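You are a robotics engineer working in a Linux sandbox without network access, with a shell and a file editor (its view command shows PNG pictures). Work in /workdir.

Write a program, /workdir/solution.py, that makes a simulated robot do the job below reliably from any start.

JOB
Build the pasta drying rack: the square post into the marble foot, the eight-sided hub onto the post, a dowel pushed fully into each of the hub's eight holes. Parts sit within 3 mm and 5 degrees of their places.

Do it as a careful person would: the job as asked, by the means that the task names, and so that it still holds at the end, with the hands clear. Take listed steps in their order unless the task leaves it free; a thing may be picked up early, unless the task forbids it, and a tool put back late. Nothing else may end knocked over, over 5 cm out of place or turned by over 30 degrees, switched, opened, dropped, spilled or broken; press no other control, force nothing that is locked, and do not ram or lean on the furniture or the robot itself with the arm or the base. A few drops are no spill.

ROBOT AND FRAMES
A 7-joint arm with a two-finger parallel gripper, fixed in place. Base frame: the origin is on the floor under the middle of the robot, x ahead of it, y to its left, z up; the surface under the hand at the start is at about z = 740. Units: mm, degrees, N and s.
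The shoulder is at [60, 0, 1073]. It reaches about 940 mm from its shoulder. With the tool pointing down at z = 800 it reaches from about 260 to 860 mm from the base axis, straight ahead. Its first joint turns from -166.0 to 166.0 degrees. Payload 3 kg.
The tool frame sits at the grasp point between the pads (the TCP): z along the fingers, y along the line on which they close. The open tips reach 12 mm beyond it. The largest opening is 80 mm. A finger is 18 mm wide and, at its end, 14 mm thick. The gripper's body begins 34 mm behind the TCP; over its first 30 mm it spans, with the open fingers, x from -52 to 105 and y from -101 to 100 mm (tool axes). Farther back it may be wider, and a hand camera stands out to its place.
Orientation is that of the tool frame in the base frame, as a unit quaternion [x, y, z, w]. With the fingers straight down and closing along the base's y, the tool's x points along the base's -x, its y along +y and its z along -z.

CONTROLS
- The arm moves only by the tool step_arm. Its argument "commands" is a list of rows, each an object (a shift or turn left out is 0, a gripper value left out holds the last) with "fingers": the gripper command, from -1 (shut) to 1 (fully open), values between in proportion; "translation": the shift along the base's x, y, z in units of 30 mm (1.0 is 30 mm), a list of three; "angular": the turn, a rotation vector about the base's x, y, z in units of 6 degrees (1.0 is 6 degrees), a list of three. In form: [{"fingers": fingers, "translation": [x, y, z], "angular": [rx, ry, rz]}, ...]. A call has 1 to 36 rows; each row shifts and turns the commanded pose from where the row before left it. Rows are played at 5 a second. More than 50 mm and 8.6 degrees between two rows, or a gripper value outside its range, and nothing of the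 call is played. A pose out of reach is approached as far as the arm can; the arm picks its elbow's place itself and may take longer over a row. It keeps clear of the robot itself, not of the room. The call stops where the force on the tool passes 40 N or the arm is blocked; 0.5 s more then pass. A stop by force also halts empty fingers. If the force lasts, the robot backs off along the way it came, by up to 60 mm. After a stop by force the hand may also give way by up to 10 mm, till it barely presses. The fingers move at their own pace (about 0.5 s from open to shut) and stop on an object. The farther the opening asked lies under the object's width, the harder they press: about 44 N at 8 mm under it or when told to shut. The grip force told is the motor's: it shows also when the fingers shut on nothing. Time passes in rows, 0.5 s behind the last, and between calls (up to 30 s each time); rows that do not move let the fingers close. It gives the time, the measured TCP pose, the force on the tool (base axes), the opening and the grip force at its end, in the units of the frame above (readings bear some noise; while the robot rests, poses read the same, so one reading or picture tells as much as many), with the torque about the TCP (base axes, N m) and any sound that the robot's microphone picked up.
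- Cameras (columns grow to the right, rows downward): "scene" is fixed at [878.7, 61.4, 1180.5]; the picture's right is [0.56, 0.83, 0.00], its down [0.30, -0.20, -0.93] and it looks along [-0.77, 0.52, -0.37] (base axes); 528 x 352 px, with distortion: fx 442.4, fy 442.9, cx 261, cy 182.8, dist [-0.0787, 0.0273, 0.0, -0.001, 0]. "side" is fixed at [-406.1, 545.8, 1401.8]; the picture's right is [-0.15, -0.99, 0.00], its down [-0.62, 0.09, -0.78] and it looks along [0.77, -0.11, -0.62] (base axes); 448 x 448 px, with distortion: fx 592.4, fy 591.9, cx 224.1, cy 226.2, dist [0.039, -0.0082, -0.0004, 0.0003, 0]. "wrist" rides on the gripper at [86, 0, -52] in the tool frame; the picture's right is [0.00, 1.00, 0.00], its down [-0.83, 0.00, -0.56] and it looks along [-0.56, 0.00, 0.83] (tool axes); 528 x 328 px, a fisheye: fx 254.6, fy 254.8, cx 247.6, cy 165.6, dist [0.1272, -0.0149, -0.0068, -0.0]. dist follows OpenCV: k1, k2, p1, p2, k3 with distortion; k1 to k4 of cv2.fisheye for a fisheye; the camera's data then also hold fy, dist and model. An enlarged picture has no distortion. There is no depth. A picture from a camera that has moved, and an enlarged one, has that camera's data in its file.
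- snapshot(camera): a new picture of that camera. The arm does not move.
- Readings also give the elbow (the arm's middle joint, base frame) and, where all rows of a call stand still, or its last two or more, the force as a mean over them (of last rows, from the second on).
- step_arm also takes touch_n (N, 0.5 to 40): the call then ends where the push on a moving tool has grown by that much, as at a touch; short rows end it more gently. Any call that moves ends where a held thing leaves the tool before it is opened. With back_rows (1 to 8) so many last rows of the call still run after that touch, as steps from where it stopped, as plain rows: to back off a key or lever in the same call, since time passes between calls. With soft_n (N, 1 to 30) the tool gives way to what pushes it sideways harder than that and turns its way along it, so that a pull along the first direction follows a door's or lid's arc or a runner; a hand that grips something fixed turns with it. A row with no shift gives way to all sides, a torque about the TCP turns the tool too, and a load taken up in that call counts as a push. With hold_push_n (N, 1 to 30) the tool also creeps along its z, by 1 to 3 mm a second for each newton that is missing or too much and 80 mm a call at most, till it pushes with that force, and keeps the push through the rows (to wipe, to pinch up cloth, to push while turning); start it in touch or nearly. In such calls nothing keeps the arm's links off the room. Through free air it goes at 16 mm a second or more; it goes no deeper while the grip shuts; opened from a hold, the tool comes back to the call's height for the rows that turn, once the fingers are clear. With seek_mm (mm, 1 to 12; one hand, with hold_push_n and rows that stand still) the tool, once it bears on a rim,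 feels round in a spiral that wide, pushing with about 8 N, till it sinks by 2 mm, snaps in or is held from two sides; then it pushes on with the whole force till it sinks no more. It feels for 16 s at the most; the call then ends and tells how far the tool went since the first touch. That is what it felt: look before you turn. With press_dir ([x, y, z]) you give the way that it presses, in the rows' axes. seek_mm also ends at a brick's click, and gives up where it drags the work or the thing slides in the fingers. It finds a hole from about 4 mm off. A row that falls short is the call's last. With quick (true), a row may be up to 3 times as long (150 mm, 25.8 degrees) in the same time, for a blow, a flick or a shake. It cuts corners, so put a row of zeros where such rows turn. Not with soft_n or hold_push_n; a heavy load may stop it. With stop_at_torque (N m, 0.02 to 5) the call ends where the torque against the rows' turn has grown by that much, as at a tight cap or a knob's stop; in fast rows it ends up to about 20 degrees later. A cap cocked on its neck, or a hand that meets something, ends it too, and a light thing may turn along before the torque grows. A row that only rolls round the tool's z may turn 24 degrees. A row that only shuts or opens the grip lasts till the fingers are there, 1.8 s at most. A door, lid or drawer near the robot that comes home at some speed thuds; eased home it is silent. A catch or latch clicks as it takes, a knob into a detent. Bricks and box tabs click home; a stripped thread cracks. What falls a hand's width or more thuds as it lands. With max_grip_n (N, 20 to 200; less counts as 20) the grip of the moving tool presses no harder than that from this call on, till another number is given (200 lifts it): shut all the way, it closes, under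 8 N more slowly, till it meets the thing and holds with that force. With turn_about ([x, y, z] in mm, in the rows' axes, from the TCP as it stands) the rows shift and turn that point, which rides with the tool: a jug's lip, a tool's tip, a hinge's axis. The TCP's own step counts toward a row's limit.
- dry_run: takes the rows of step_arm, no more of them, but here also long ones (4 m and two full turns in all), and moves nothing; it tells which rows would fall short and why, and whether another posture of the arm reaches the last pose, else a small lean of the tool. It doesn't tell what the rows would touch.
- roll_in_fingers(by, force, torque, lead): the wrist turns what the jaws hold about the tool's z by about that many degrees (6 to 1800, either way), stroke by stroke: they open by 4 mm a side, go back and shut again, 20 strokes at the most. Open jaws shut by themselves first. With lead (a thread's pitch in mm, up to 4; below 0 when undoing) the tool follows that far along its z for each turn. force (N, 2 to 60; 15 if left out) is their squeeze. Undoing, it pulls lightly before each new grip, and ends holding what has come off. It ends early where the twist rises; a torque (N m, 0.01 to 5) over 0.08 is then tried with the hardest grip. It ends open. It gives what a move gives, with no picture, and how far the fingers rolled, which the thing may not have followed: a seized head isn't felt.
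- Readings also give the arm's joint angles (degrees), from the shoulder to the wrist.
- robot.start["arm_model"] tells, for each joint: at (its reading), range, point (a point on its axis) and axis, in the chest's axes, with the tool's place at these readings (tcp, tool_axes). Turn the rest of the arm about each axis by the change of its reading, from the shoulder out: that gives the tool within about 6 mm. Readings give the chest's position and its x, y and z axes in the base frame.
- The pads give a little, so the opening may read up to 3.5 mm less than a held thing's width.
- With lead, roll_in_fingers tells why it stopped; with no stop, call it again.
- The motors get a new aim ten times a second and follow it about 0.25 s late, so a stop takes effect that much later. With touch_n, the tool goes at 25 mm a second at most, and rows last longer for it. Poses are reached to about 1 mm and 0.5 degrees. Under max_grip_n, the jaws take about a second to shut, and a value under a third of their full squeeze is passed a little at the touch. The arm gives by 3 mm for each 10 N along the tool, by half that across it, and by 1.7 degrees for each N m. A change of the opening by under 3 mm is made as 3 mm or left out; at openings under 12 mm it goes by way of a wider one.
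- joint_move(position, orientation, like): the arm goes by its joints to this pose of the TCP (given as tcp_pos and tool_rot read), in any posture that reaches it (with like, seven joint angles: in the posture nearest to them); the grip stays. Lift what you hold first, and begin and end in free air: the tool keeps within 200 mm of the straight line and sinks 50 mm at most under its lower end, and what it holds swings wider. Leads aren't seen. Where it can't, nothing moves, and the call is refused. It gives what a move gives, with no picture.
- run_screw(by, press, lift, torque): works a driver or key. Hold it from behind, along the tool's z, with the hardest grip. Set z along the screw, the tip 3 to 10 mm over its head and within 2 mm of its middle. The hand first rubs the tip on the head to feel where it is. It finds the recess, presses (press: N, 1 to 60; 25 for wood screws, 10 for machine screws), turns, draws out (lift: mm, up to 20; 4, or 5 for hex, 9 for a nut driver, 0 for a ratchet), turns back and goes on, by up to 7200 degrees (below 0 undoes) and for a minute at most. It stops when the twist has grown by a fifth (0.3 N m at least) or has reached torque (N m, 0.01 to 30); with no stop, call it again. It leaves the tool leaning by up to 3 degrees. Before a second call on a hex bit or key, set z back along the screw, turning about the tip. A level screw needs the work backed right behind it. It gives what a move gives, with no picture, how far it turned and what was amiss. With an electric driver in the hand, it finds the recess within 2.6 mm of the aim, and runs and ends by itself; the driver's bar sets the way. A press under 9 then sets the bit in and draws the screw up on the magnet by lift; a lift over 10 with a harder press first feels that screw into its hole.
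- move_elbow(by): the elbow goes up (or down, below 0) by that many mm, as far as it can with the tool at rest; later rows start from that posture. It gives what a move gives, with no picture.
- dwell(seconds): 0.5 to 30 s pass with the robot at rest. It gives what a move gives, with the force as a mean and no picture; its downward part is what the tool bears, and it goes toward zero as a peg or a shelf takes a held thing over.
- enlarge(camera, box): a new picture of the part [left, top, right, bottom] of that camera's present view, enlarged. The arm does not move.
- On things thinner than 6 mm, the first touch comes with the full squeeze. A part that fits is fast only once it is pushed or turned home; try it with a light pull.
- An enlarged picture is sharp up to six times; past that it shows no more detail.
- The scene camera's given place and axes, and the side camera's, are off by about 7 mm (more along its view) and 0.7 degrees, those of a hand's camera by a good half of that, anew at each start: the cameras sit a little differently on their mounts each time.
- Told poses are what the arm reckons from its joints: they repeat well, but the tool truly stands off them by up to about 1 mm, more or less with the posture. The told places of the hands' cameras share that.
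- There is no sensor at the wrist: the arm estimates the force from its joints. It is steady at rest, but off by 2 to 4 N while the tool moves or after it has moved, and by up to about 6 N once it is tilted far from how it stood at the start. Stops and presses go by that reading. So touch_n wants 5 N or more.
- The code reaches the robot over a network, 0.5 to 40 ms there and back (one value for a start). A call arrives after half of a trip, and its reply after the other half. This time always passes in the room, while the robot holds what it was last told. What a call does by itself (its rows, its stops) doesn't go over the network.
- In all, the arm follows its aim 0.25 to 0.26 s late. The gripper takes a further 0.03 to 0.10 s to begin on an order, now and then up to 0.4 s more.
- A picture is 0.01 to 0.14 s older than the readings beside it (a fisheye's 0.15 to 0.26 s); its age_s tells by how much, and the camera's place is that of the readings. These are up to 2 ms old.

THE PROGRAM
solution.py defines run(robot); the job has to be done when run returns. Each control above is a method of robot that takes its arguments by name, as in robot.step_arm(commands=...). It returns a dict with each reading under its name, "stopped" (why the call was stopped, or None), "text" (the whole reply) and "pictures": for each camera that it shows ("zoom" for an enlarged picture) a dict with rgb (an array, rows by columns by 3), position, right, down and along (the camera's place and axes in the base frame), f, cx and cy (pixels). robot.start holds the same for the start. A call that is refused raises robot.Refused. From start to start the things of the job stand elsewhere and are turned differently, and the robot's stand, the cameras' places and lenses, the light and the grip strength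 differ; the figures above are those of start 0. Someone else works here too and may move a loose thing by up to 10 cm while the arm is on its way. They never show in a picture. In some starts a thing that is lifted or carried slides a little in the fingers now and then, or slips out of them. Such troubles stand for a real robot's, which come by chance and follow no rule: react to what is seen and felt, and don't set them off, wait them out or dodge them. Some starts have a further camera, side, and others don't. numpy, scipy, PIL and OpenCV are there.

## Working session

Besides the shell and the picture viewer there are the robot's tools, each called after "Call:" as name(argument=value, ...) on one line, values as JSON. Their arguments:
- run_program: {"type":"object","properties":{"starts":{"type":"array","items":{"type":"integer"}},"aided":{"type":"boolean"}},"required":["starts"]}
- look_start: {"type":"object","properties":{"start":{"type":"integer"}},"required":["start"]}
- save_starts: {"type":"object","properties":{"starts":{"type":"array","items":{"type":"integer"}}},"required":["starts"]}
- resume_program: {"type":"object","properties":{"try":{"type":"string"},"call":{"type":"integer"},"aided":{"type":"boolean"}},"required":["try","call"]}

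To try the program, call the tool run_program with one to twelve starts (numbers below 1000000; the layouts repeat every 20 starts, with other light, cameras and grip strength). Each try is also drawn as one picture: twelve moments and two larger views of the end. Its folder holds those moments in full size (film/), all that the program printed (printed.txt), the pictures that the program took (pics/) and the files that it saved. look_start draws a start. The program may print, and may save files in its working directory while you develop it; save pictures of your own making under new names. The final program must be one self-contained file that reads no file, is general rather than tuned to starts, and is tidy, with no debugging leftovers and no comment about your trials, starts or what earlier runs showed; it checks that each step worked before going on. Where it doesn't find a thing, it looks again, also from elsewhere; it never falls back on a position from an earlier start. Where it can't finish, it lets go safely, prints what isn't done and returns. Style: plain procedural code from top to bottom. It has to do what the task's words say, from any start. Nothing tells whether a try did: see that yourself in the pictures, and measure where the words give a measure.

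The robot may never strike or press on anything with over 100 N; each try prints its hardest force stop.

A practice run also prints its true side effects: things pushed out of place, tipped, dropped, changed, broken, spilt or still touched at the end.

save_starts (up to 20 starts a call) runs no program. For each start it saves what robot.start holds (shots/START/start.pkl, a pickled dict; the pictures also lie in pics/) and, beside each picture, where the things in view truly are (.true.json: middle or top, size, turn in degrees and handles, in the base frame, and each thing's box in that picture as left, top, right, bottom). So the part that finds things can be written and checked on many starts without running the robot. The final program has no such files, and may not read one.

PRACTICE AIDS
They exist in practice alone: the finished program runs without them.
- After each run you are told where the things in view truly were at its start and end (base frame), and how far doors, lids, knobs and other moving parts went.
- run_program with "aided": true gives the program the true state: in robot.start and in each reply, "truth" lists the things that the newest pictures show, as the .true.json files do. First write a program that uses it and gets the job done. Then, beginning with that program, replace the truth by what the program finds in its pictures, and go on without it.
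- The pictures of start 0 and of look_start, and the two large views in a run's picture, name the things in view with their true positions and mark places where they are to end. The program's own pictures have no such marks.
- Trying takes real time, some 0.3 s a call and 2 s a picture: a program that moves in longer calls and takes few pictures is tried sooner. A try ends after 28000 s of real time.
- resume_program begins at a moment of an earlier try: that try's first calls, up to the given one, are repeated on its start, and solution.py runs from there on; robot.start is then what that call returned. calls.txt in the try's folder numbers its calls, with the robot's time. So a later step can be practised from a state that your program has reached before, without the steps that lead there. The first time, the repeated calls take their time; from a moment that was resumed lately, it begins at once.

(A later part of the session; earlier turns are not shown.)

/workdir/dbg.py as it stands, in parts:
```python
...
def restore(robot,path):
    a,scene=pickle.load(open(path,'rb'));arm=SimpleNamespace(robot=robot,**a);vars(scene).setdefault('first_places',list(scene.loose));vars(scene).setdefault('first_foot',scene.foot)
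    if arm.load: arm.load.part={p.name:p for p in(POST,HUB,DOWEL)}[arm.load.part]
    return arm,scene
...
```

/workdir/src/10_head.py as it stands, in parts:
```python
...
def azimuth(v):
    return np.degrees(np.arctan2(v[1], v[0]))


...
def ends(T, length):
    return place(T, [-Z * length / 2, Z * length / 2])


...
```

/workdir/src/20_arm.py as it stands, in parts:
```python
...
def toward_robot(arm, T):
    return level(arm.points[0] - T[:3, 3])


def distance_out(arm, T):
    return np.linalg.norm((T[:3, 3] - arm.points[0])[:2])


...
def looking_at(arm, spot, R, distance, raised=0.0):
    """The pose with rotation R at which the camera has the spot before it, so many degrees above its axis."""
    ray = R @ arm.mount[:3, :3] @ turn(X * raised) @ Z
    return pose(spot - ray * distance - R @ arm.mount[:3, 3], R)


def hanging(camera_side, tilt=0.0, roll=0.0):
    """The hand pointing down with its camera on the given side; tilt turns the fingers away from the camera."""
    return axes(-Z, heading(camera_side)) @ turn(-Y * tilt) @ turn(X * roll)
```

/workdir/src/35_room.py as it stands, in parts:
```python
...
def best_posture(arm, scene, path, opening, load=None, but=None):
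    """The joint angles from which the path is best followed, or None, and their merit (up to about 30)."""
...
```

```bash
cd /workdir; cat src/50_post.py src/60_hub.py
```

```text
# ---------------------------------------------------------------- the post

def plan_standing(arm, scene, held):
    """The best quarter turn for standing up the post so held, with the posture for it; None if there is none."""
    best, best_merit = None, -np.inf
    for quarter in range(4):
        low = in_socket(scene.foot, quarter) @ inverse(held)
        facing_out = -level(low[:3, 2]) @ toward_robot(arm, low)
        if facing_out > -0.35:
            path = [shifted(low, Z * (SOCKET_DEPTH + 60)), low, backed(low, 70)]
            joints, merit = best_posture(arm, scene, path, 50, but=scene.post)
            if merit + 15 * facing_out > best_merit:
                best, best_merit = (quarter, joints), merit + 15 * facing_out
    return best


def plan_post_grip(arm, scene):
    """The best grip on the lying post from which it can be stood up, and in which it doesn't blind the camera.

    Fingers that slant toward the end that will go down keep the wrist high at the foot. A leaning hand reaches
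    farther; the post then rolls toward the pads as they shut, though maybe not all the way. The room round the
    foot is meant for the rack and so is free: the hand keeps abreast of the foot if it can.
    """
    beads, plans, standing = obstacles(scene, scene.post), [], {}
    for sign, slant, offset, lean in product((1, -1), (20, 10, 0), range(0, 91, 15), range(0, 28, 3)):
        for depth in (6, 9, 12, 15):
            plan = bar_grip(arm, scene.post, sign, lean, bar_in_hand(180 - slant, offset, depth))
            stretch = stretch_left(arm, plan.grip)
            if stretch < -5 or distance_to_segment(arm.mount[:3, 3], *ends(plan.held, POST_LENGTH)) < 38:
                break
            gap = hand_clearance(plan.grip, POST.opening, None, beads, scene.table) if stretch > 1 else 0
            if gap > 0:
                astray = abs((backed(plan.grip, 120) - scene.foot)[:3, 3] @ scene.post[:3, 2])
                merit = (2 * min(gap, 6) + 0.7 * min(stretch, 15) + 0.8 * min(lean, 9) + 0.2 * slant - 0.07 * offset
                         - 0.06 * depth ** 2 - 0.003 * max(astray - 40, 0) ** 2
                         - 15 * sum(apart(plan.grip, T) < 12 for T in scene.tried))
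                plans.append((merit, (slant, offset), plan))
            if gap > 6:
                break
    best, best_merit = None, -np.inf
    for merit, kind, plan in sorted(plans, key=lambda item: -item[0]):
        if merit > best_merit:
            if kind not in standing:
                standing[kind] = plan_standing(arm, scene, plan.held)
            if standing[kind] and can_follow(arm, scene, POST, plan):
                merit -= 0.2 * abs(plan.joints[2])
                best, best_merit = (plan, merit) if merit > best_merit else (best, best_merit)
    if best is None:
        raise Trouble("the post lies where the hand can't grip it")
    return best


def pick_post(arm, scene):
    for _ in range(3):
        plan = plan_post_grip(arm, scene)
        scene.post = close_in(arm, scene, POST, plan)
        if ends_apart(scene.post, plan.bar, POST_LENGTH) < 6:
            break
    scene.tried.append(plan.grip)
    grasp(arm, POST, scene.post @ inverse(plan.bar) @ plan.grip, plan.held)
    arm.load.roll = azimuth(Z @ (plan.grip @ plan.held)[:3, :3])
    scene.post = None
    move(arm, shifted(arm.aim, Z * 40), 5, touch_n=12)
    look_at_held_bar(arm)
    rise(arm, scene, plan.inward)


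def look_at_socket(arm, scene, above, joints):
    """Measures the foot with the hand turned as it will be for the post, but off to the side nearer the robot."""
    def shown(T):
        points = expected_edges(from_hand(arm, arm.lens, T), foot_edges, scene.foot)[0]
        return ((points[:, 2] > scene.foot[2, 3] + COLLAR_TOP - 5).sum() - 0.1 * apart(T, above)
                - 0.5 * max(distance_out(arm, T) - distance_out(arm, above) + 60, 0))

    back = -level(above[:3, 2])
    choices = [shifted(above, back * behind + np.cross(Z, back) * side)
               for side, behind in product((110, -110, 150, -150), (70, 110, 150))]
    for T in sorted(choices, key=lambda T: -shown(T)):
        gap, there = rehearse(arm, scene, straight(above, T), joints, arm.opening, arm.load)
        if gap > 10 and way_up(arm, scene, T, there, arm.opening, arm.load)[2] > 5:
            travel(arm, scene, T, there)
            scene.foot = measure(arm, FOOT, scene.foot)
            return
    raise Trouble("there is no room to look at the foot")


def pull_nearer(arm, scene):
    """Drags the foot by the held post to where all holes can be reached, best toward where it first stood."""
    def gap(shift):
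        return (distance_to_segment(beads[:, :2], foot[:2, 3], foot[:2, 3] + shift[:2]) - beads[:, 3]).min()

    def cost(shift):
        goal = shifted(foot, shift)
        return np.linalg.norm(shift) + apart(goal, scene.first_foot) + 4 * max(distance_out(arm, goal) - 720, 0)

    foot, start, beads = scene.foot, arm.tcp, obstacles(scene, scene.foot)
    for shift in sorted(level_grid(120, 6), key=cost):
        path = straight(arm.aim, shifted(arm.aim, shift))
        if (distance_out(arm, shifted(foot, shift)) < FOOT_REACH - 4 and gap(shift) >= min(gap(0 * X), FOOT_RADIUS + 15)
                and rehearse(arm, scene, path + [backed(path[-1], 70)], arm.joints, 50, None, foot)[0] > 0):
            glide(arm, path[-1], 4, touch_n=15)
            scene.foot = shifted(foot, difference(start, arm.tcp)[0] * [1, 1, 0])
            return


def stand_post(arm, scene):
    """Sets the held post into the foot."""
    plan = plan_standing(arm, scene, arm.load.held)
    if plan is None:
        raise Trouble("the post can't be stood up from this grip")
    quarter, joints = plan

    def hand_at(gap):
        return shifted(in_socket(scene.foot, quarter), Z * (SOCKET_DEPTH + gap)) @ inverse(arm.load.held)

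    look_at_socket(arm, scene, hand_at(60), joints)
    move(arm, hand_at(60), 20)
    move(arm, hand_at(25), 10)
    if not seat(arm, in_socket(scene.foot, quarter), SOCKET_DEPTH, look_at_held_bar):
        move(arm, shifted(arm.aim, Z * 50), 10)
        raise Trouble("the post didn't go into the foot")
    if distance_out(arm, scene.foot) > FOOT_REACH:
        pull_nearer(arm, scene)
    set_fingers(arm, 50)
    scene.post, scene.post_stands = in_socket(scene.foot, quarter), True
    move(arm, backed(arm.aim, 70), 10)
    # The post hides the socket, by which the foot's turn is best told, so the turn is kept.
    scene.foot = pose(measure(arm, STAND, scene.foot)[:3, 3], scene.foot[:3, :3])
    scene.post = in_socket(scene.foot)


# ---------------------------------------------------------------- the hub

KNOB_GRIP = Z * 69.0


def look_at_held_hub(arm):
    """Measures how the hub hangs between the pads. Gives the picture."""
    view = load_views(arm, [HUB.beads[:, :3]], 16)[0]
    T = arm.tcp @ arm.load.held
    swings = [turned(T, arm.tcp[:3, 1] * angle, arm.tcp[:3, 3]) for angle in (0, -3, 3, -6, 6, -9, 9)]
    slides = level_grid(6, 1.5) @ arm.tcp[:3, [0, 2, 1]].T
    update_load(arm, *best_fit(view, hub_edges, swings, slides, 1.0, 3, 3, (2.0, 1.2, 0.7, 0.5, 0.3), KNOB_GRIP))
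    return view


def collar_score(view, hub):
    points, _, normals = expected_edges(view, collar_edges, hub)
    return edge_scores(view, edge_field(view, hub, 1.0), points, normals, level_grid(1.5, 0.5)).max()


def pick_hub(arm, scene):
    """Takes the hub by its knob, with the camera low enough to see which way the square collar is turned."""
    inward = azimuth(toward_robot(arm, scene.hub))
    set_fingers(arm, HUB.opening)
    for tilt, side in product((18, 8), (0, 30, -30, 60, -60, 90, -90, 135, -135, 180)):
        grip = pose(place(scene.hub, KNOB_GRIP), hanging(inward + side, tilt))
        merit = best_posture(arm, scene, [backed(grip, 80), grip], HUB.opening, but=scene.hub)[1]
        if merit > 18 and visit(arm, scene, [backed(grip, 80)]):
            break
    else:
        raise Trouble("the hub stands where the hand can't grip it")
    hub = scene.hub = measure(arm, HUB, scene.hub)
    grip = pose(place(hub, KNOB_GRIP), grip[:3, :3])
    grasp(arm, HUB, grip, inverse(grip) @ hub)
    scene.hub = None
    move(arm, shifted(arm.aim, Z * 70), 10)
    view = look_at_held_hub(arm)
    arm.load.held = max((arm.load.held @ upright((0, 0, 0), yaw) for yaw in (0, 45)),
                        key=lambda held: collar_score(view, arm.tcp @ held))


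def look_at_post_top(arm, scene, above, joints):
    """Measures the standing post past the held hub, from either side."""
    top, views = ends(scene.post, POST_LENGTH)[0], []
    for side in (75, -75):
        T = shifted(above, level(above[:3, 1]) * side)
        gap, there = rehearse(arm, scene, straight(above, T), joints, arm.opening, arm.load)
        if gap > 5:
            travel(arm, scene, T, there)
            views.append(close_view(arm, np.array([top, top - Z * 60]), 28))
    if not views or any(view is None for view in views):
        raise Trouble("there is no room to look at the post")
    T = best_shift(views[0], post_edges, [scene.post], level_grid(9, 1.5), 1.0)
    T = along_ray(views[0], views[-1], POST, T, top, (0,)) if len(views) > 1 else T
    T, quality = fit(views, post_edges, T, 3, (1, 1, 0.5), pivot=-Z * POST_LENGTH / 2)
    if quality < 0.6:
        raise Trouble("the post isn't where it was")
    scene.post = T


def mount_hub(arm, scene):
    """Sets the held hub onto the post and presses both home."""
    def hand_at(quarter, gap):
        return shifted(on_post(scene.post, quarter), Z * (HUB_SOCKET + gap)) @ inverse(arm.load.held)

    plans = [best_posture(arm, scene, [hand_at(k, 40), hand_at(k, -HUB_SOCKET)], HUB.opening) for k in range(4)]
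    quarter = max(range(4), key=lambda k: plans[k][1] - 8 * hand_at(k, 0)[:3, 2] @ toward_robot(arm, scene.post))
    if plans[quarter][0] is None:
        raise Trouble("the hub can't be taken to the post in this grip")
    look_at_post_top(arm, scene, hand_at(quarter, 30), plans[quarter][0])
    move(arm, hand_at(quarter, 30), 15)
    if not seat(arm, on_post(scene.post, quarter), HUB_SOCKET, look_at_held_hub):
        move(arm, shifted(arm.aim, Z * 25), 5)
        raise Trouble("the hub didn't go onto the post")
    scene.hub, scene.hub_on = arm.tcp @ arm.load.held, True
    set_fingers(arm, HUB.opening)
    move(arm, backed(arm.aim, 80), 10)
    scene.hub = measure(arm, HUB, scene.hub)
    if abs(scene.hub[2, 3] - scene.table - HUB_ON_POST) > 2.5:
        press_hub(arm, scene)


def press_hub(arm, scene):
    """Takes the hub by its knob again, from just above it, and presses harder."""
    grip = pose(place(scene.hub, KNOB_GRIP), arm.aim[:3, :3])
    grasp(arm, HUB, grip, inverse(grip) @ scene.hub)
    free = arm.force[2]
    press_down(arm, 30, 20)
    ease_off(arm, free)
    set_fingers(arm, HUB.opening)
    move(arm, backed(arm.aim, 80), 10)
    scene.hub = measure(arm, HUB, scene.hub)
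    if scene.hub[2, 3] - scene.table - HUB_ON_POST > 3.5:
        print("The hub or the post stays a little high.")
```

```bash
cd /workdir; cat src/70_dowels.py
```

```text
# ---------------------------------------------------------------- the dowels

# The ways to hold a dowel, the best first, as its pitch in the hand and the length from its tip to the pads.
# Those round 180 degrees turn the hand about; the last ones lean the wrist over the hub and so reach the far holes.
DOWEL_HOLDS = ((-8, 54), (0, 54), (188, 54), (8, 54), (180, 54), (14, 70), (173, 54), (20, 77), (26, 85))

# Holds farther back, for a dowel that has room for the fingers only there, and how far a dowel is pushed to make room.
LONG_HOLDS = [(pitch, length) for length in (80, 106, 130, 150) for pitch in (180, 166)]
NUDGE = 28.0

# A dowel that has come this deep is past the rim of its hole. It may jam there, so it is never pulled out again.
ENTERED = 12.0


def dowel_in_hand(pitch, length, depth=6.0):
    return bar_in_hand(pitch, DOWEL_LENGTH / 2 - length, depth)


def plan_insertion(arm, scene, hole, held, margin=2.0):
    """The best way to fill the hole from this hold, if its merit is finite.

    It tells the hand's roll about the dowel, the pose from which to look at the hub first, and the posture for that.
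    """
    best = SimpleNamespace(merit=-np.inf)
    for roll, side in product((0, 12, -12, 24, -24), (58, -58)):
        near, home = (in_hole(scene.hub, hole, depth, roll) for depth in (-12, HOLE_DEPTH + 5))
        across, up = near[:3, :3] @ [75, side, 0], near[:3, 0] * 45
        near, home = near @ inverse(held), home @ inverse(held)
        look = pose(place(scene.hub, Z * HOLE_HEIGHT) + across, near[:3, :3])
        if (best.merit < 20 - 0.3 * abs(roll) and across[2] > 55
                and hand_clearance(home, DOWEL.opening, None, obstacles(scene), scene.table) > margin):
            joints, merit = best_posture(arm, scene, [look, shifted(near, up), near, home], DOWEL.opening)
            if merit - 0.3 * abs(roll) > best.merit:
                best = SimpleNamespace(roll=roll, look=look, joints=joints, merit=merit - 0.3 * abs(roll))
    return best


def open_holes(scene):
    """The empty holes. Those that face the loose dowels come last, since their dowels will be in the hand's way."""
    return sorted((hole for hole in range(8) if hole not in scene.filled),
                  key=lambda hole: -min([apart(in_hole(scene.hub, hole), T) for T in scene.loose] + [np.inf]))


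def worth_trying(scene, plan, leeway):
    """Whether a grip is untried, and not much farther than the dowel from the foot, where the room is free."""
    return (all(apart(plan.grip, T) > 10 for T in scene.tried)
            and apart(plan.grip, scene.foot) - apart(plan.bar, scene.foot) < leeway)


def plan_dowel_grip(arm, scene, dowel, hold, leeway):
    """The best grip that gives this hold on the dowel, or None."""
    beads, plans = obstacles(scene, dowel), []
    for sign, lean, depth in product((1, -1), (12, 8, 4, 0, -8), (6, 8, 10)):
        plan = bar_grip(arm, dowel, sign, lean, dowel_in_hand(*hold, depth))
        gap = hand_clearance(plan.grip, DOWEL.opening, None, beads, scene.table)
        if gap > 0.5 and worth_trying(scene, plan, leeway):
            plans.append((3 * min(gap, 3) + 0.3 * lean - depth - 0.1 * apart(plan.grip, scene.foot), plan))
    for _, plan in sorted(plans, key=lambda item: -item[0]):
        if can_follow(arm, scene, DOWEL, plan):
            return plan
    return None


def plan_dowel(arm, scene, dowels, leeway):
    """The grip for the first of these dowels that can be taken, with the hole that it is meant for, or None."""
    for holds in (DOWEL_HOLDS, LONG_HOLDS):
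        grips = {}
        for hole in open_holes(scene):
            merits = {hold: min(plan_insertion(arm, scene, hole, dowel_in_hand(*hold)).merit, 14) - rank
                      for rank, hold in enumerate(holds) if grips.get(hold, True)}
            for hold in sorted((hold for hold in merits if merits[hold] > -np.inf), key=lambda hold: -merits[hold]):
                grips[hold] = next(filter(None, (plan_dowel_grip(arm, scene, T, hold, leeway) for T in dowels)), None)
                if grips[hold]:
                    grips[hold].hole = hole
                    return grips[hold]
    return None


def plan_nudge(arm, scene, dowels, leeway):
    """The way to push one of these dowels lengthwise with shut fingers, to free its neighbour's end, or None."""
    for lean, pitch, run_up, dowel, sign, side in product((0, 8, -8), (0, -14), (4, 12), dowels, (1, -1), (8, -8)):
        plan = bar_grip(arm, dowel, sign, lean, shifted(dowel_in_hand(pitch, -9 - run_up, 14), Y * side))
        plan.hole, plan.run_up, plan.along = None, run_up, sign * dowel[:3, 2]
        pushed = shifted(plan.grip, plan.along * (run_up + NUDGE))
        gap = hand_clearance(pushed, 0, None, obstacles(scene, dowel), scene.table)
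        if gap > 2 and worth_trying(scene, plan, leeway) and can_follow(arm, scene, DOWEL, plan):
            return plan
    return None


def nudge(arm, plan, start):
    """Pushes a dowel lengthwise from the start pose. Gives the shift that the dowel has made."""
    move(arm, backed(start, HOVER), 12)
    set_fingers(arm, 0)
    steer(arm, [backed(start, HOVER - 3), backed(start, HOVER - 6)])
    if not glide(arm, arm.aim @ pose(Z * (HOVER - 6)), 4, touch_n=8):
        glide(arm, shifted(arm.aim, plan.along * (plan.run_up + NUDGE)), 3, touch_n=8)
    pushed = max(difference(start, arm.tcp)[0] @ plan.along - plan.run_up, 0)
    move(arm, shifted(backed(arm.aim, HOVER), -3 * plan.along), 10)
    return plan.along * pushed


def plan_next_dowel(arm, scene):
    """Plans for the dowels that have left their places first, and for those that they crowd, then for the others.

    The farthest goes first, and none that lies under another.
    """
    def gap(T, others):
        return distance_to_segment(beads_of((DOWEL, S) for S in others)[:, :2], *ends(T, DOWEL_LENGTH)[:, :2]).min()

    dowels = sorted(scene.loose, key=lambda T: -distance_out(arm, T))
    strays = [T for T in dowels if all(ends_apart(T, first) > 8 for first in scene.first_places)]
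    crowd = strays + [T for T in dowels if 9 < gap(T, strays) < 28]
    for group, leeway in product((crowd, [T for T in dowels if gap(T, strays) >= 28]), (30, DOWEL_LENGTH)):
        jammed = [T for T in group if gap(T, [S for S in dowels if S is not T]) < 28]
        plan = group and (plan_dowel(arm, scene, group, leeway) or plan_nudge(arm, scene, jammed, leeway))
        if plan:
            return plan
    raise Trouble("no dowel can be gripped so as to reach an empty hole")


def pick_dowel(arm, scene):
    """Picks up a dowel. Gives the hole that it is meant for."""
    for _ in range(8):
        plan = plan_next_dowel(arm, scene)
        dowel = close_in(arm, scene, DOWEL, plan)
        others = [T for T in scene.loose if T is not plan.bar]
        scene.loose = others + [dowel]
        grip = dowel @ inverse(plan.bar) @ plan.grip
        if ends_apart(dowel, plan.bar) > 5:
            continue
        scene.tried.append(grip)
        if plan.hole is None:
            scene.loose[-1] = shifted(dowel, nudge(arm, plan, grip))
            continue
        grasp(arm, DOWEL, grip, plan.held)
        scene.loose, scene.tried = others, []
        move(arm, shifted(arm.aim, Z * 40), 8)
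        rise(arm, scene)
        return plan.hole
    raise Trouble("the dowels don't lie as they seem to")


def look_at_held_dowel(arm):
    """Measures the held dowel. Seen from behind, its tip's distance is unsure, so a slide counts only in part."""
    before = arm.load.held
    look_at_held_bar(arm)
    held = arm.load.held
    ray = unit(ends(held, DOWEL_LENGTH)[0] - (arm.mount @ arm.mount_error)[:3, 3])
    slide = (inverse(held) - inverse(before))[2, 3]
    if ray @ held[:3, 2] < -0.8:
        arm.load.held = shifted(held, (slide - np.clip(slide / 4, -1.5, 1.5)) * ray / (ray @ held[:3, 2]))


def push_in(arm, scene, hole, limit):
    """Pushes the held dowel along the hole bit by bit, till the rack pushes back. Tells whether it is in.

    The rack tips at little more than the limit (N), so the force is read at rest after each bit.
    """
    def depth():
        return depth_in(scene.hub, hole, arm.tcp @ arm.load.held)

    out = in_hole(scene.hub, hole)[:3, 2]
    forces = [arm.force @ out]
    while len(forces) < 16 and depth() < HOLE_DEPTH + 8:
        stopped = glide(arm, shifted(arm.aim, -out * 3.0), 1.5)
        forces.append(arm.force @ out)
        free = np.median(forces[:-2] or forces[:1])
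        resisted = forces[-1] - free > 1.5 * limit or min(forces[-2:]) - free > limit
        if stopped or (resisted and not ENTERED < depth() < HOLE_DEPTH + 2.5):
            break
    return depth() > ENTERED


def release_dowel(arm, scene, hole):
    up = (arm.tcp @ arm.load.held)[:3, 0]
    move(arm, shifted(arm.aim, in_hole(scene.hub, hole)[:3, 2]), 1)
    scene.filled[hole] = in_hole(np.eye(4), hole)
    set_fingers(arm, DOWEL.opening + 4)
    move(arm, shifted(arm.aim, up * 60), 12)


def insert_dowel(arm, scene, first_choice):
    """Pushes the held dowel into a hole. If it meets the rim, it aims a little higher, lower or aside."""
    for hole in sorted(open_holes(scene), key=lambda hole: hole != first_choice):
        plan = plan_insertion(arm, scene, hole, arm.load.held, -2.0)
        if plan.merit > -np.inf:
            break
    else:
        raise Trouble("no hole can be reached in this grip")

    def hand_at(gap, offset):
        return in_hole(scene.hub, hole, -gap, plan.roll) @ pose(offset) @ inverse(arm.load.held)

    for offset in (X, 3 * X, 1.5 * (X + Y), 1.5 * (X - Y), -X):
        travel(arm, scene, plan.look, plan.joints)
        scene.hub = measure(arm, HUB, scene.hub, spokes(scene))
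        move(arm, hand_at(12, 55 * X), 20)
        move(arm, hand_at(12, offset), 5, touch_n=8)
        look_at_held_dowel(arm)
        move(arm, hand_at(9, offset), 3)
        steer(arm, [hand_at(gap, offset) for gap in (6.5, 4, 2)], 1.25)
        if push_in(arm, scene, hole, 3.0):
            return release_dowel(arm, scene, hole)
        move(arm, hand_at(12, offset), 3)
        move(arm, hand_at(12, 55 * X), 15)
    raise Trouble("the dowel doesn't go into its hole")


def push_home(arm, scene, hole):
    """Takes hold of a dowel that isn't fully in its hole, lines it up and pushes it again."""
    dowel = scene.hub @ scene.filled[hole]
    lined_up = in_hole(scene.hub, hole, depth_in(scene.hub, hole, dowel))
    set_fingers(arm, DOWEL.opening + 4)
    for hold in DOWEL_HOLDS:
        held = dowel_in_hand(*hold, 2.0)
        grip = dowel @ inverse(held)
        path = [shifted(grip, Z * 65), grip, in_hole(scene.hub, hole, HOLE_DEPTH + 5) @ inverse(held)]
        joints, merit = best_posture(arm, scene, path, arm.opening, but=dowel)
        if merit > 0:
            travel(arm, scene, path[0], joints)
            grasp(arm, DOWEL, grip, held)
            glide(arm, turned(arm.aim, unit(np.cross(dowel[:3, 2], lined_up[:3, 2]))
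                              * angle_between(dowel[:3, 2], lined_up[:3, 2]), mouth_of(scene.hub, hole)), 2)
            push_in(arm, scene, hole, 3.5)
            return release_dowel(arm, scene, hole)


def fit_spoke(views, hub, hole):
    """Like fit_bar, for a dowel in this hole. The less of it is in, the more it droops; in doubt it droops little."""
    mouth, home, fits = mouth_of(hub, hole), in_hole(hub, hole), []
    for droop in (2.5, 5, 8, 11):
        drooping = turned(home, -home[:3, 1] * droop, mouth)
        swings = [turned(drooping, Z * angle, mouth) for angle in np.arange(-3, 3.1, 0.5)]
        T = best_shift(views[0], spoke_edges, swings, np.zeros((1, 3)), 1.0)
        fits.append(fit_bar(views, SPOKE, T, (1, 1, 3), (1, 1, 0.01), (-2, 20), place(inverse(T), mouth)))
        if fits[-1][1] > 0.8:
            break
    return max(fits, key=lambda result: result[1] + 0.6 * result[0][2, 2])


def inspect_rack(arm, scene):
    """Looks down on the rack from two places, and notes which holes have a dowel and how it sits."""
    looks = []
    for _ in lookouts(arm, scene, scene.hub[:3, 3], scene.hub[2, 3]):
        hub = locate(screened(view_of(arm, HUB, scene.hub, 20), beads_of(spokes(scene))), HUB, scene.hub, 12)
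        if hub is not None:
            scene.hub = hub
            looks.append([screened(view_of(arm, DOWEL, in_hole(hub, k), 25), beads_at(HUB, hub)) for k in range(8)])
        if len(looks) == 2:
            break
    else:
        raise Trouble("the rack can't be seen from above")
    for hole, views in enumerate(zip(*looks)):
        views = [view for view in views
                 if view is not None and len(expected_edges(view, spoke_edges, in_hole(scene.hub, hole))[0]) > 50]
        if views:
            T, quality, end_seen = fit_spoke(views, scene.hub, hole)
            if quality < 0.4:
                scene.filled.pop(hole, None)
            elif quality > 0.62 and end_seen:
                scene.filled[hole] = inverse(scene.hub) @ T


def gauge_spokes(arm, scene):
    """Measures closely how far each dowel stands out, by looking straight down on the hub and on the dowel's end."""
    def look_down(spot):
        nearer = (blend(pose(spot), pose(knob), share)[:3, 3] for share in (0, 0.25, 0.5))
        return visit(arm, scene, [looking_at(arm, point, R, 220) for point in nearer])

    R = hanging(azimuth(-toward_robot(arm, scene.hub)), -34)
    knob, dowels = place(scene.hub, Z * HUB_TOP), {hole: scene.hub @ T for hole, T in scene.filled.items()}
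    if not look_down(knob):
        raise Trouble("there is no room to look at the hub")
    scene.hub = measure(arm, HUB, scene.hub)
    for hole, T in sorted(dowels.items()):
        end = ends(T, DOWEL_LENGTH)[1:]
        view = close_view(arm, end, 40) if look_down(end[0]) else None
        if view is not None:
            slid, quality, end_seen = fit_bar([view], SPOKE, T, (1, 2, 3), 0.01, (-12, 12))
            T = slid if end_seen and quality > 0.6 else T
        scene.filled[hole] = inverse(scene.hub) @ T


def short_holes(scene, tolerance):
    """The holes whose dowels lack more than the tolerance (mm) of being fully in."""
    return [hole for hole, T in scene.filled.items() if depth_in(np.eye(4), hole, T) < HOLE_DEPTH - tolerance]
```

```bash
cd /workdir; cat src/80_run.py; cat dbg.py; cat mk.sh lg.sh lib.py off.py t44.py
```

```text
# ---------------------------------------------------------------- the job

def first_guess(robot):
    """Where the work is likely to be: where the room's camera looks."""
    camera = robot.start["pictures"]["scene"]
    eye, along = np.array(camera["position"]), np.array(camera["along"])
    return eye + along * np.clip((TABLE + 120 - eye[2]) / min(along[2], -0.1), 300, 1500)


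def survey(arm, scene):
    """Finds where the parts are and how far the rack is built."""
    spot = first_guess(arm.robot) if scene.foot is None else scene.foot[:3, 3]
    holds = arm.load.part if arm.load else None
    if scene.hub_on:
        found = search(arm, scene, HUB, spot, scene.table + HUB_ON_POST, 1, [scene.hub])
        if found:
            was = azimuth(scene.hub[:3, 0])
            scene.hub = upright(found[0][:3, 3], was + wrap(azimuth(found[0][:3, 0]) - was, 45))
            scene.foot = upright(np.r_[scene.hub[:2, 3], scene.table], azimuth(scene.hub[:3, 0]))
            inspect_rack(arm, scene)
        else:
            scene.hub, scene.hub_on, scene.filled = find(arm, scene, HUB, spot), False, {}
    if scene.post_stands and not scene.hub_on:
        found = search(arm, scene, STAND, spot, scene.table, 1, [scene.foot])
        if found:
            scene.foot = found[0]
        else:
            scene.post, scene.post_stands = find(arm, scene, POST, spot), False
    if scene.post_stands:
        scene.post = in_socket(scene.foot)
    elif arm.calibrated and not holds:
        # A fallen post may hide the foot, which is measured again anyway before it gets the post.
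        scene.foot = (search(arm, scene, FOOT, spot, scene.table, 1, [scene.foot]) + [scene.foot])[0]
    else:
        scene.foot = find(arm, scene, FOOT, spot, scene.foot)
        if not arm.calibrated:
            calibrate(arm, scene)
            scene.first_foot = scene.foot
    spot = scene.foot[:3, 3]
    if not scene.post_stands and holds is not POST:
        scene.post = find(arm, scene, POST, spot, scene.post)
    if not scene.hub_on and holds is not HUB:
        scene.hub = find(arm, scene, HUB, spot, scene.hub)
    if len(scene.filled) < 8 and not holds:
        scene.loose = search(arm, scene, DOWEL, spot, scene.table, 8 - len(scene.filled), scene.loose)
        scene.first_places = scene.first_places or list(scene.loose)


def build(arm, scene):
    """Goes on with the job from where it stands."""
    if not scene.post_stands:
        if not arm.load:
            pick_post(arm, scene)
        stand_post(arm, scene)
    if not scene.hub_on:
        if not arm.load:
            pick_hub(arm, scene)
        mount_hub(arm, scene)
    while len(scene.filled) < 8:
        if not arm.load and not scene.loose:
            raise Trouble("a dowel is missing")
        insert_dowel(arm, scene, None if arm.load else pick_dowel(arm, scene))
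    for pushes_left in (2, 1, 0):
        inspect_rack(arm, scene)
        if len(scene.filled) < 8:
            raise Trouble("a dowel is out of its hole")
        gauge_spokes(arm, scene)
        if not short_holes(scene, 1.5) or not pushes_left:
            return
        for hole in short_holes(scene, 1.5):
            push_home(arm, scene, hole)


def let_go(arm, scene):
    """Lays down what the hand holds and takes the hand clear."""
    try:
        if arm.load:
            put_back(arm, scene)
        rise(arm, scene)
    except Trouble as trouble:
        print(f"Couldn't get clear: {trouble}.")


def run(robot):
    arm = connect(robot)
    scene = SimpleNamespace(table=TABLE, foot=None, post=None, hub=None, loose=[], first_foot=None, first_places=[],
                            filled={}, tried=[], post_stands=False, hub_on=False)
    setbacks = [0] * 11
    while max(setbacks) < 6:
        try:
            survey(arm, scene)
            build(arm, scene)
            break
        except Trouble as trouble:
            print(f"Trouble: {trouble}.")
        setbacks[scene.post_stands + scene.hub_on + len(scene.filled)] += 1
        if arm.load:
            arm.load.failures += 1
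            if arm.load.failures > 2:
                let_go(arm, scene)
    let_go(arm, scene)

    short = short_holes(scene, 3.0)
    undone = [text for text, left in (
        ("the post isn't in the foot", not scene.post_stands), ("the hub isn't on the post", not scene.hub_on),
        (f"no dowel in {8 - len(scene.filled)} of the holes", len(scene.filled) < 8),
        (f"{len(short)} of the dowels may not be fully in", short),
        ("what is built couldn't be checked at the end", max(setbacks) == 6)) if left]
    print("Not done: " + "; ".join(undone) + "." if undone else "The rack is built.")

# ======== DEBUG HARNESS (not part of the final program)
import pickle, os, time, traceback, functools
np.set_printoptions(precision=2,suppress=True,linewidth=200)
D=SimpleNamespace(all={},n=0,pic=0,t=0,last=None,truth=[],arm=None,scene=None,log=None,draw=True,text='',witness=False,dir='')
def log(*a):
    if D.log is None: D.log=open('log.txt','w')
    print('[%d %.0fs]'%(D.n,D.t),*a,file=D.log,flush=True)
def draw(view,items,name):
    im=view.rgb.astype(np.uint8)[...,::-1].copy()
    for model,T in items:
        for u in expected_edges(view,model,T)[1]: cv2.circle(im,tuple(np.round(u*8).astype(int)),8,(0,255,0),-1,cv2.LINE_AA,3)
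    D.pic+=1;cv2.imwrite(D.dir+'d%03d_%s.jpg'%(D.pic,name),im);return 'd%03d'%D.pic
def show(T): return 'None' if T is None else '%s z%s x%.1f'%(T[:3,3].round(1),T[:3,2].round(3).tolist(),azimuth(T[:3,0]))
class Proxy:
    def __init__(s,r): s.r=r;s.start=r.start;s.start0=r.start;s.Refused=r.Refused
    def __getattr__(s,name):
        def call(**k):
            rep=getattr(s.r,name)(**k);D.n+=1;D.t=rep.get('t',D.t);D.text=rep.get('text','')
            if rep.get('truth'):
                D.truth=rep['truth'];D.all.update({tuple(t['centre']):t for t in D.truth})
            if rep.get('stopped'): log('   STOPPED',name,{a:b for a,b in k.items() if a!='commands'},rep['stopped'],'F',rep.get('wrist_force'),'tcp',rep.get('tcp_pos'))
            for l in D.text.split('\n'):
                if 'sound' in l.lower() or 'heard' in l.lower(): log('   ',l)
            if name=='joint_move': log('   jump',np.round(k['position']),'like',np.round(k['like']),'got',np.round(rep['joint angles']))
            return rep
        return call
def true_near(p):
    if not D.truth: return ''
    t=min(D.truth,key=lambda t:np.linalg.norm(np.array(t['centre'])-p));return 'TRUE %s %s yaw %s tilt %s'%(t['name'][-5:],t['centre'],t.get('yaw'),t.get('tilt'))
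def save_state(name):
    a={k:v for k,v in vars(D.arm).items() if k!='robot'}
    if a['load']: a['load']=SimpleNamespace(**{**vars(a['load']),'part':a['load'].part.name})
    pickle.dump((a,D.scene),open('state_%04d_%s.pkl'%(D.n,name),'wb'))
def wrap_fn(name,after=None,before=None):
    f=globals()[name]
    @functools.wraps(f)
    def g(*a,**k):
        if before: before(*a,**k)
        r=f(*a,**k)
        if after: after(r,*a,**k)
        return r
    globals()[name]=g
def drawn(tag):
    views,model,T,q=D.last
    return 'q %.2f '%q+(' '.join(draw(v,[(model,T)],tag) for v in views) if D.draw else '')
def install():
    def a_fit(r,views,model,*a,**k): D.last=(views,model,r[0],r[1])
    wrap_fn('fit',a_fit)
    wrap_fn('best_fit',lambda r,view,model,*a:a_fit(r,[view],model))
    wrap_fn('locate',lambda r,view,part,guess,slack:view is not None and log('  locate',part.name,show(r),'' if r is None else 'moved %s'%(r-guess)[:3,3].round(1),drawn(part.name[:4]),true_near(D.last[2][:3,3])))
    wrap_fn('close_in',lambda r,arm,scene,part,plan:log('  close_in',show(r),'moved',(r-plan.bar)[:3,3].round(1),drawn('close'),true_near(r[:3,3])),
            lambda arm,scene,part,plan:log('  plan grip',show(plan.grip),'held',show(plan.held),'q',plan.joints.round(),'merit %.0f'%plan.merit))
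    def b_load(arm,T,q):
        h=inverse(arm.tcp)@T;o=arm.load.held;L={'post':120,'dowel':-80,'hub':0}[arm.load.part.name]
        log('  in hand',arm.load.part.name,'tip',place(h,Z*L).round(2),'change',(place(h,Z*L)-place(o,Z*L)).round(2),'turn',difference(o,h)[1].round(2),'op',arm.opening,drawn('held'),*(('roll %.0f'%arm.load.roll,show(T),true_near(T[:3,3])) if L==120 else ()))
    wrap_fn('update_load',None,b_load)
    wrap_fn('grasp',lambda r,arm,part,grip,held:log('  grasped',part.name,'miss',*difference(grip,arm.tcp),'op',arm.opening,'F',arm.force,'q',arm.joints.round()))
    wrap_fn('pull_nearer',lambda r,arm,scene:log('  PULLED to',show(scene.foot),'r %.0f'%distance_out(arm,scene.foot),'F',arm.force),lambda arm,scene:log('  pull from',show(scene.foot),'r %.0f'%distance_out(arm,scene.foot)))
    wrap_fn('nudge',lambda r,arm,plan,start:log('  NUDGED',r,'start',show(start)))
    wrap_fn('solve_mount',lambda r,*a:log('  mount',r[0][:3,3],rotvec(r[0][:3,:3]),'foot',show(r[1]),'misfit %.2f'%r[2],true_near(r[1][:3,3])))
    wrap_fn('seat',lambda r,arm,*a:log('  seat',r,'left %.1f'%(arm.tcp@arm.load.held-a[0])[2,3],'F',arm.force))
    wrap_fn('press_down',lambda r,arm,*a,**k:log('  pressed',round(a[0],1),a[1],show(arm.tcp@arm.load.held),arm.force))
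    wrap_fn('look_at_post_top',lambda r,arm,scene,*a:log('  post top',ends(scene.post,240)[0],show(scene.post),drawn('top'),true_near(scene.post[:3,3])))
    wrap_fn('pick_hub',lambda r,arm,scene:log('  collar',[float(round(collar_score(D.last[0][0],arm.tcp@arm.load.held@upright((0,0,0),y)),2)) for y in(0,45)],draw(D.last[0][0],[(collar_edges,arm.tcp@arm.load.held)],'collar')))
    def a_move(r,arm,T,*a,**k):
        if getattr(D,'push',None) is not None:
            out,hub,hole=D.push;D.trace.append('%.0f:%.1f'%(depth_in(hub,hole,arm.tcp@arm.load.held),arm.force@out-D.f0))
    wrap_fn('glide',a_move)
    def b_push(arm,scene,hole,limit):
        H=in_hole(scene.hub,hole,0);D.push=(H[:3,2],scene.hub,hole);D.trace=[];D.f0=arm.force@H[:3,2];D.tip=place(inverse(H)@arm.tcp@arm.load.held,-Z*80)+Z*80
    def a_push(r,arm,scene,hole,limit):
        D.push=None;log('  PUSH hole',hole,'dir %.0f'%wrap(azimuth(in_hole(scene.hub,hole)[:3,2])-azimuth(-toward_robot(arm,scene.hub))),'len %.0f pitch %.0f roll %.0f'%(80+inverse(arm.load.held)[2,3],np.degrees(np.arctan2(arm.load.held[2,2],arm.load.held[0,2])),np.degrees(np.arcsin(arm.tcp[2,1]))),'from',D.tip.round(1),'f0 %.1f'%D.f0,' '.join(D.trace),'->',r,'q',arm.joints.round())
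    wrap_fn('push_in',a_push,b_push)
    def a_spoke(r,views,hub,hole):
        D.last=(views,spoke_edges,r[0],r[1]);log('   spoke',hole,'depth %.1f droop %.1f end %d'%(depth_in(hub,hole,r[0]),-np.degrees(r[0][2,2]),r[2]),drawn('spoke'),true_near(r[0][:3,3]))
    wrap_fn('fit_spoke',a_spoke)
    wrap_fn('inspect_rack',lambda r,arm,scene:log('  holes',{h:float(round(depth_in(np.eye(4),h,T),1)) for h,T in scene.filled.items()}))
    def true_depths(arm,scene,tag):
        if not D.truth: return
        D.all.clear();arm.robot.snapshot(camera='scene');hub=[t for t in D.all.values() if 'hub' in t['name']]
        if not hub: return
        c=np.array(hub[0]['centre']);o={}
        for t in D.all.values():
            if t['name']=='dowel' and t['centre'][2]>950:
                d=np.array(t['centre'])-c;o[int(round((azimuth(d)-azimuth(scene.hub[:3,0]))/45))%8]=float(round(120.1-np.hypot(*d[:2]),1))
        log('  TRUEDEPTH',tag,dict(sorted(o.items())))
    def a_gauge(r,arm,scene):
        log('  GAUGED',{h:float(round(depth_in(np.eye(4),h,T),1)) for h,T in sorted(scene.filled.items())});true_depths(arm,scene,'end')
    wrap_fn('gauge_spokes',a_gauge)
    wrap_fn('release_dowel',lambda r,arm,scene,hole:true_depths(arm,scene,'after %d'%hole))
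    def a_flb(r,view,part,*a): D.last=([view],part.edges,r[0],r[1]*(1 if r[2] else -1))
    wrap_fn('fit_lying_bar',a_flb)
    def a_fb(r,views,part,*a,**k):
        D.last=(views,part.edges,r[0],r[1]*(1 if r[2] else -1))
        if part is SPOKE and a[3]==(-12,12): log('   end moved',place(inverse(a[0]),r[0][:3,3]).round(1),'oblique %.0f'%angle_between(views[0].camera[:3,3]-ends(r[0],160)[1],Z),drawn('end'))
    wrap_fn('fit_bar',a_fb)
    for name in('survey','pick_post','stand_post','pick_hub','mount_hub','pick_dowel','insert_dowel','inspect_rack','gauge_spokes','push_home','let_go'):
        def b(arm,scene,*a,name=name):
            D.arm,D.scene=arm,scene;log('==',name,*a,'cpu %.0f'%time.process_time());save_state(name)
        wrap_fn(name,None,b)
    def init(self,*a): Exception.__init__(self,*a);log('!! TROUBLE',*a,[f.name for f in traceback.extract_stack()[-9:-1] if f.name!='g'],drawn('trouble') if D.last else '')
    Trouble.__init__=init
def install_drops(robot):
    if not os.path.exists('/workdir/drops.txt'): return
    cfg=eval(open('/workdir/drops.txt').read());g=np.random.default_rng(int(robot.start0['pictures']['wrist']['rgb'].astype(int).sum())+cfg.get('seed',0));left=dict(cfg['max'])
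    def a_grasp(r,arm,part,*a):
        if left.get(part.name,0)>0 and g.random()<cfg[part.name] and arm.tcp[2,3]<900:
            left[part.name]-=1;arm.load.drop_at=arm.tcp[2,3]+g.uniform(*cfg['h'])
    wrap_fn('grasp',a_grasp)
    real=globals()['glide']
    def glide(arm,T,step=30.0,**k):
        h=getattr(arm.load,'drop_at',1e9)
        if T[2,3]<h: return real(arm,T,step,**k)
        P=blend(arm.aim,T,np.clip((h-arm.aim[2,3])/max(T[2,3]-arm.aim[2,3],1),0,1));real(arm,P,step,**k)
        d=unit(T[:3,3]-P[:3,3])*8+np.r_[g.normal(0,cfg.get('kick',5),2),0];name=arm.load.part.name
        if name=='hub' and cfg.get('tip'): real(arm,turned(P,heading(g.uniform(0,360))*g.uniform(*cfg['tip']),P[:3,3]),10)
        log('  TEST DROP',name,'at',P[:3,3].round())
        arm.robot.step_arm(commands=[{'translation':(d/30).tolist()},{'translation':(d/30).tolist(),'fingers':(arm.load.part.width+8)/40-1},{'translation':(d/30).tolist()},{'translation':(d/30).tolist()}])
        note(arm,arm.robot.step_arm(commands=[{'fingers':-1},{},{}]))
    globals()['glide']=glide
    def a_survey(r,arm,scene):
        log('  loose',[(T[:3,3].round().tolist(),round(azimuth(T[:3,2]))%180) for T in scene.loose])
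        log('  true ',sorted((t['centre'],(t.get('yaw',0)+90)%180,t.get('tilt')) for t in D.all.values() if 'dowel'==t['name'] and t['centre'][2]<900))
    wrap_fn('survey',a_survey,lambda *a:D.all.clear())
def restore(robot,path):
    a,scene=pickle.load(open(path,'rb'));arm=SimpleNamespace(robot=robot,**a);vars(scene).setdefault('first_places',list(scene.loose));vars(scene).setdefault('first_foot',scene.foot)
    if arm.load: arm.load.part={p.name:p for p in(POST,HUB,DOWEL)}[arm.load.part]
    return arm,scene
real_run=run
def run(robot):
    install();robot=Proxy(robot);install_drops(robot)
    path=open('/workdir/resume.txt').read().strip() if os.path.exists('/workdir/resume.txt') else ''
    if path:
        arm,scene=restore(robot,'/workdir/runs/'+path);D.n=int(path.split('state_')[1][:4])
        if 'EXPERIMENT' in globals(): return EXPERIMENT(arm,scene)
        g=globals();skip=['survey' not in path];real_survey=g['survey'];real_ns=SimpleNamespace
        g['connect']=lambda robot:arm
        def first_survey(a,s):
            if D.__dict__.setdefault('fresh',True): D.fresh=False;vars(s).update(vars(scene))
            if skip[0]: skip[0]=False
            else: real_survey(a,s)
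        g['survey']=first_survey
    real_run(robot)
#!/bin/bash
cat src/[1-8]*.py dbg.py "$@" > solution.py; python3 -m py_compile solution.py
#!/bin/bash
# lg.sh run from to
grep -v "locate dowel\|WITNESS" runs/$1/log.txt | awk -v a=${2:-0} -v b=${3:-99999} '{n=substr($1,2)+0; if(n>=a&&n<=b)print}' | sed 's/stopped in row \([0-9]*\): the force on the tool changed by as much as was asked; the commanded pose now lies on the row.s line, as far along as the tool got/row \1 touch/; s/np.float64//g; s/; the commanded pose is now the measured one//; s/.<module>., .run., .run., //' | cut -c1-${W:-210}
import glob
exec(''.join(open(f).read() for f in sorted(glob.glob('/workdir/src/[1-8]*.py')))+open('/workdir/dbg.py').read())
D.dir='tmp/o/'
from lib import *
import json,glob
_c={}
def pics(run):
    if run not in _c: _c[run]={f:cv2.resize(cv2.imread(f),(24,24),interpolation=cv2.INTER_AREA).astype(float) for f in sorted(glob.glob(f'runs/{run}/pics/*.png'))}
    return _c[run]
def getview(run,n,arm,load=False):
    d=cv2.resize(cv2.imread(glob.glob(f'runs/{run}/d{n:03d}_*.jpg')[0]),(24,24),interpolation=cv2.INTER_AREA).astype(float)
    f=min(pics(run),key=lambda f:abs(pics(run)[f]-d).mean())
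    p=json.load(open(f[:-4]+'.json'));p['rgb']=cv2.imread(f)[...,::-1]
    return hand_view(arm,p)
def picview(run,name,arm):
    f=f'runs/{run}/pics/{name}.png';p=json.load(open(f[:-4]+'.json'));p['rgb']=cv2.imread(f)[...,::-1]
    return hand_view(arm,p)
from lib import *
import glob
for run in ('037_start83','037_start86'):
    arm,scene=restore(None,sorted(glob.glob('runs/%s/state*gauge*'%run))[0])
    R = hanging(azimuth(-toward_robot(arm, scene.hub)), -34)
    for h,T in sorted(scene.filled.items()):
        e=ends(scene.hub@T,160)[1];P=looking_at(arm,e,R,220)
        j,m=best_posture(arm,scene,[P],24);print(run,h,round(distance_out(arm,pose(e))),m,j,j is not None and way_up(arm,scene,P,j,24,None)[2])
print(arm.range)
```

```bash
cd /workdir; cat > t45.py <<'E'
from lib import *
import glob
for run in ('037_start83','037_start86','037_start84','037_start90','037_start77','037_start91'):
    arm,scene=restore(None,sorted(glob.glob('runs/%s/state*gauge*'%run))[0])
    print(run,scene.hub[:3,3].round(),round(distance_out(arm,scene.hub)))
    for side in (0,-20,-35,-50,20):
        R = hanging(azimuth(-toward_robot(arm, scene.hub))+side, -34)
        o=[]
        for h,T in sorted(scene.filled.items()):
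            e=ends(scene.hub@T,160)[1];P=looking_at(arm,e,R,220)
            j,m=best_posture(arm,scene,[P],24);o.append('%5.0f/%4s'%(m,'' if j is None else round(j[6])))
        print(side,*o)
print(arm.range)
E
python3 t45.py
```

```text
037_start83 [259. 627. 958.] 658
0    24/-193    29/-177    28/-159    28/-146    29/-153    25/-188     8/-205     2/-206
-20    28/-158    28/-144    27/-128    27/-115    28/-117    27/-142    29/-167    29/-168
-35    27/-135    27/-126    27/-112    27/-100    28/ -99    28/-116    28/-134    28/-139
-50    27/-118    27/-112    27/-100    27/ -88    28/ -85    28/ -98    28/-112    27/-118
20    -3/-206     8/-204    19/-197    27/-191    19/-197     4/ 116    14/ 113     4/ 116
037_start86 [369. 542. 957.] 624
0    29/-189    29/-170    28/-150    29/-143    22/-162    20/-197     4/-205     8/-206
-20    28/-152    27/-137    27/-120    28/-111    27/-123    24/-154    29/-172    28/-165
-35    27/-130    27/-119    27/-104    27/ -95    28/-102    27/-125    28/-138    28/-137
-50    27/-114    27/-105    27/ -92    27/ -83    28/ -86    28/-104    28/-114    27/-117
20    -1/-206    10/-204    24/-193    29/-189    15/-202     9/ 115    17/ 110     2/ 116
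037_start84 [304. 599. 957.] 646
0    29/-183    28/-166    28/-149    29/-146    24/-172    13/-203  -inf/        16/-200
-20    28/-149    27/-134    27/-119    28/-113    27/-130    29/-161    29/-170    28/-162
-35    27/-129    27/-117    27/-103    28/ -96    28/-108    28/-130    28/-139    27/-137
-50    27/-114    27/-104    27/ -91    27/ -83    28/ -91    28/-108    27/-116    27/-118
20     3/-205    15/-200    25/-192    26/-192    11/-202    11/ 114    12/ 114    -1/ 116
037_start90 [309. 564. 957.] 617
0    28/-190    29/-171    28/-152    29/-142    22/-160    21/-196     5/-204     4/-206
-20    28/-153    27/-137    27/-121    28/-111    27/-121    22/-154    29/-172    28/-166
-35    27/-130    27/-119    27/-105    27/ -95    28/-101    26/-125    29/-138    28/-137
-50    27/-114    27/-105    27/ -93    27/ -83    28/ -86    28/-104    28/-115    27/-117
20    -2/-206     9/-205    23/-195    29/-188    16/-200     9/ 115    16/ 110     3/ 116
037_start77 [362. 594. 957.] 666
0    29/-188    29/-172    28/-156    28/-145    29/-160    22/-195     3/-206    11/-204
-20    28/-154    28/-141    27/-126    27/-114    28/-122    29/-150    29/-168    28/-165
-35    27/-133    27/-123    27/-110    27/ -98    28/-102    28/-122    28/-137    27/-139
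-50    27/-117    27/-110    27/ -97    27/ -86    28/ -87    28/-102    28/-114    27/-119
20     1/-206    11/-203    22/-195    27/-191    14/-202     7/ 115    13/ 114     2/ 116
037_start91 [187. 575. 956.] 589
0    25/-192    29/-171    28/-151    29/-140    20/-156    17/-195     8/-203  -inf/    
-20    28/-153    27/-136    27/-120    28/-109    25/-119    18/-152    29/-173    29/-167
-35    27/-129    27/-118    27/-104    28/ -94    28/ -99    22/-124    29/-140    28/-137
-50    27/-112    27/-104    27/ -91    27/ -81    28/ -83    28/-103    28/-115    27/-116
20  -inf/         7/-206    22/-195    29/-186    18/-197     8/ 115    18/ 109     8/ 116
[[-164.  164.]
 [ -99.   99.]
 [-164.  164.]
 [   6.  174.]
 [-164.  164.]
 [ -33.  179.]
 [-209.  119.]]
```

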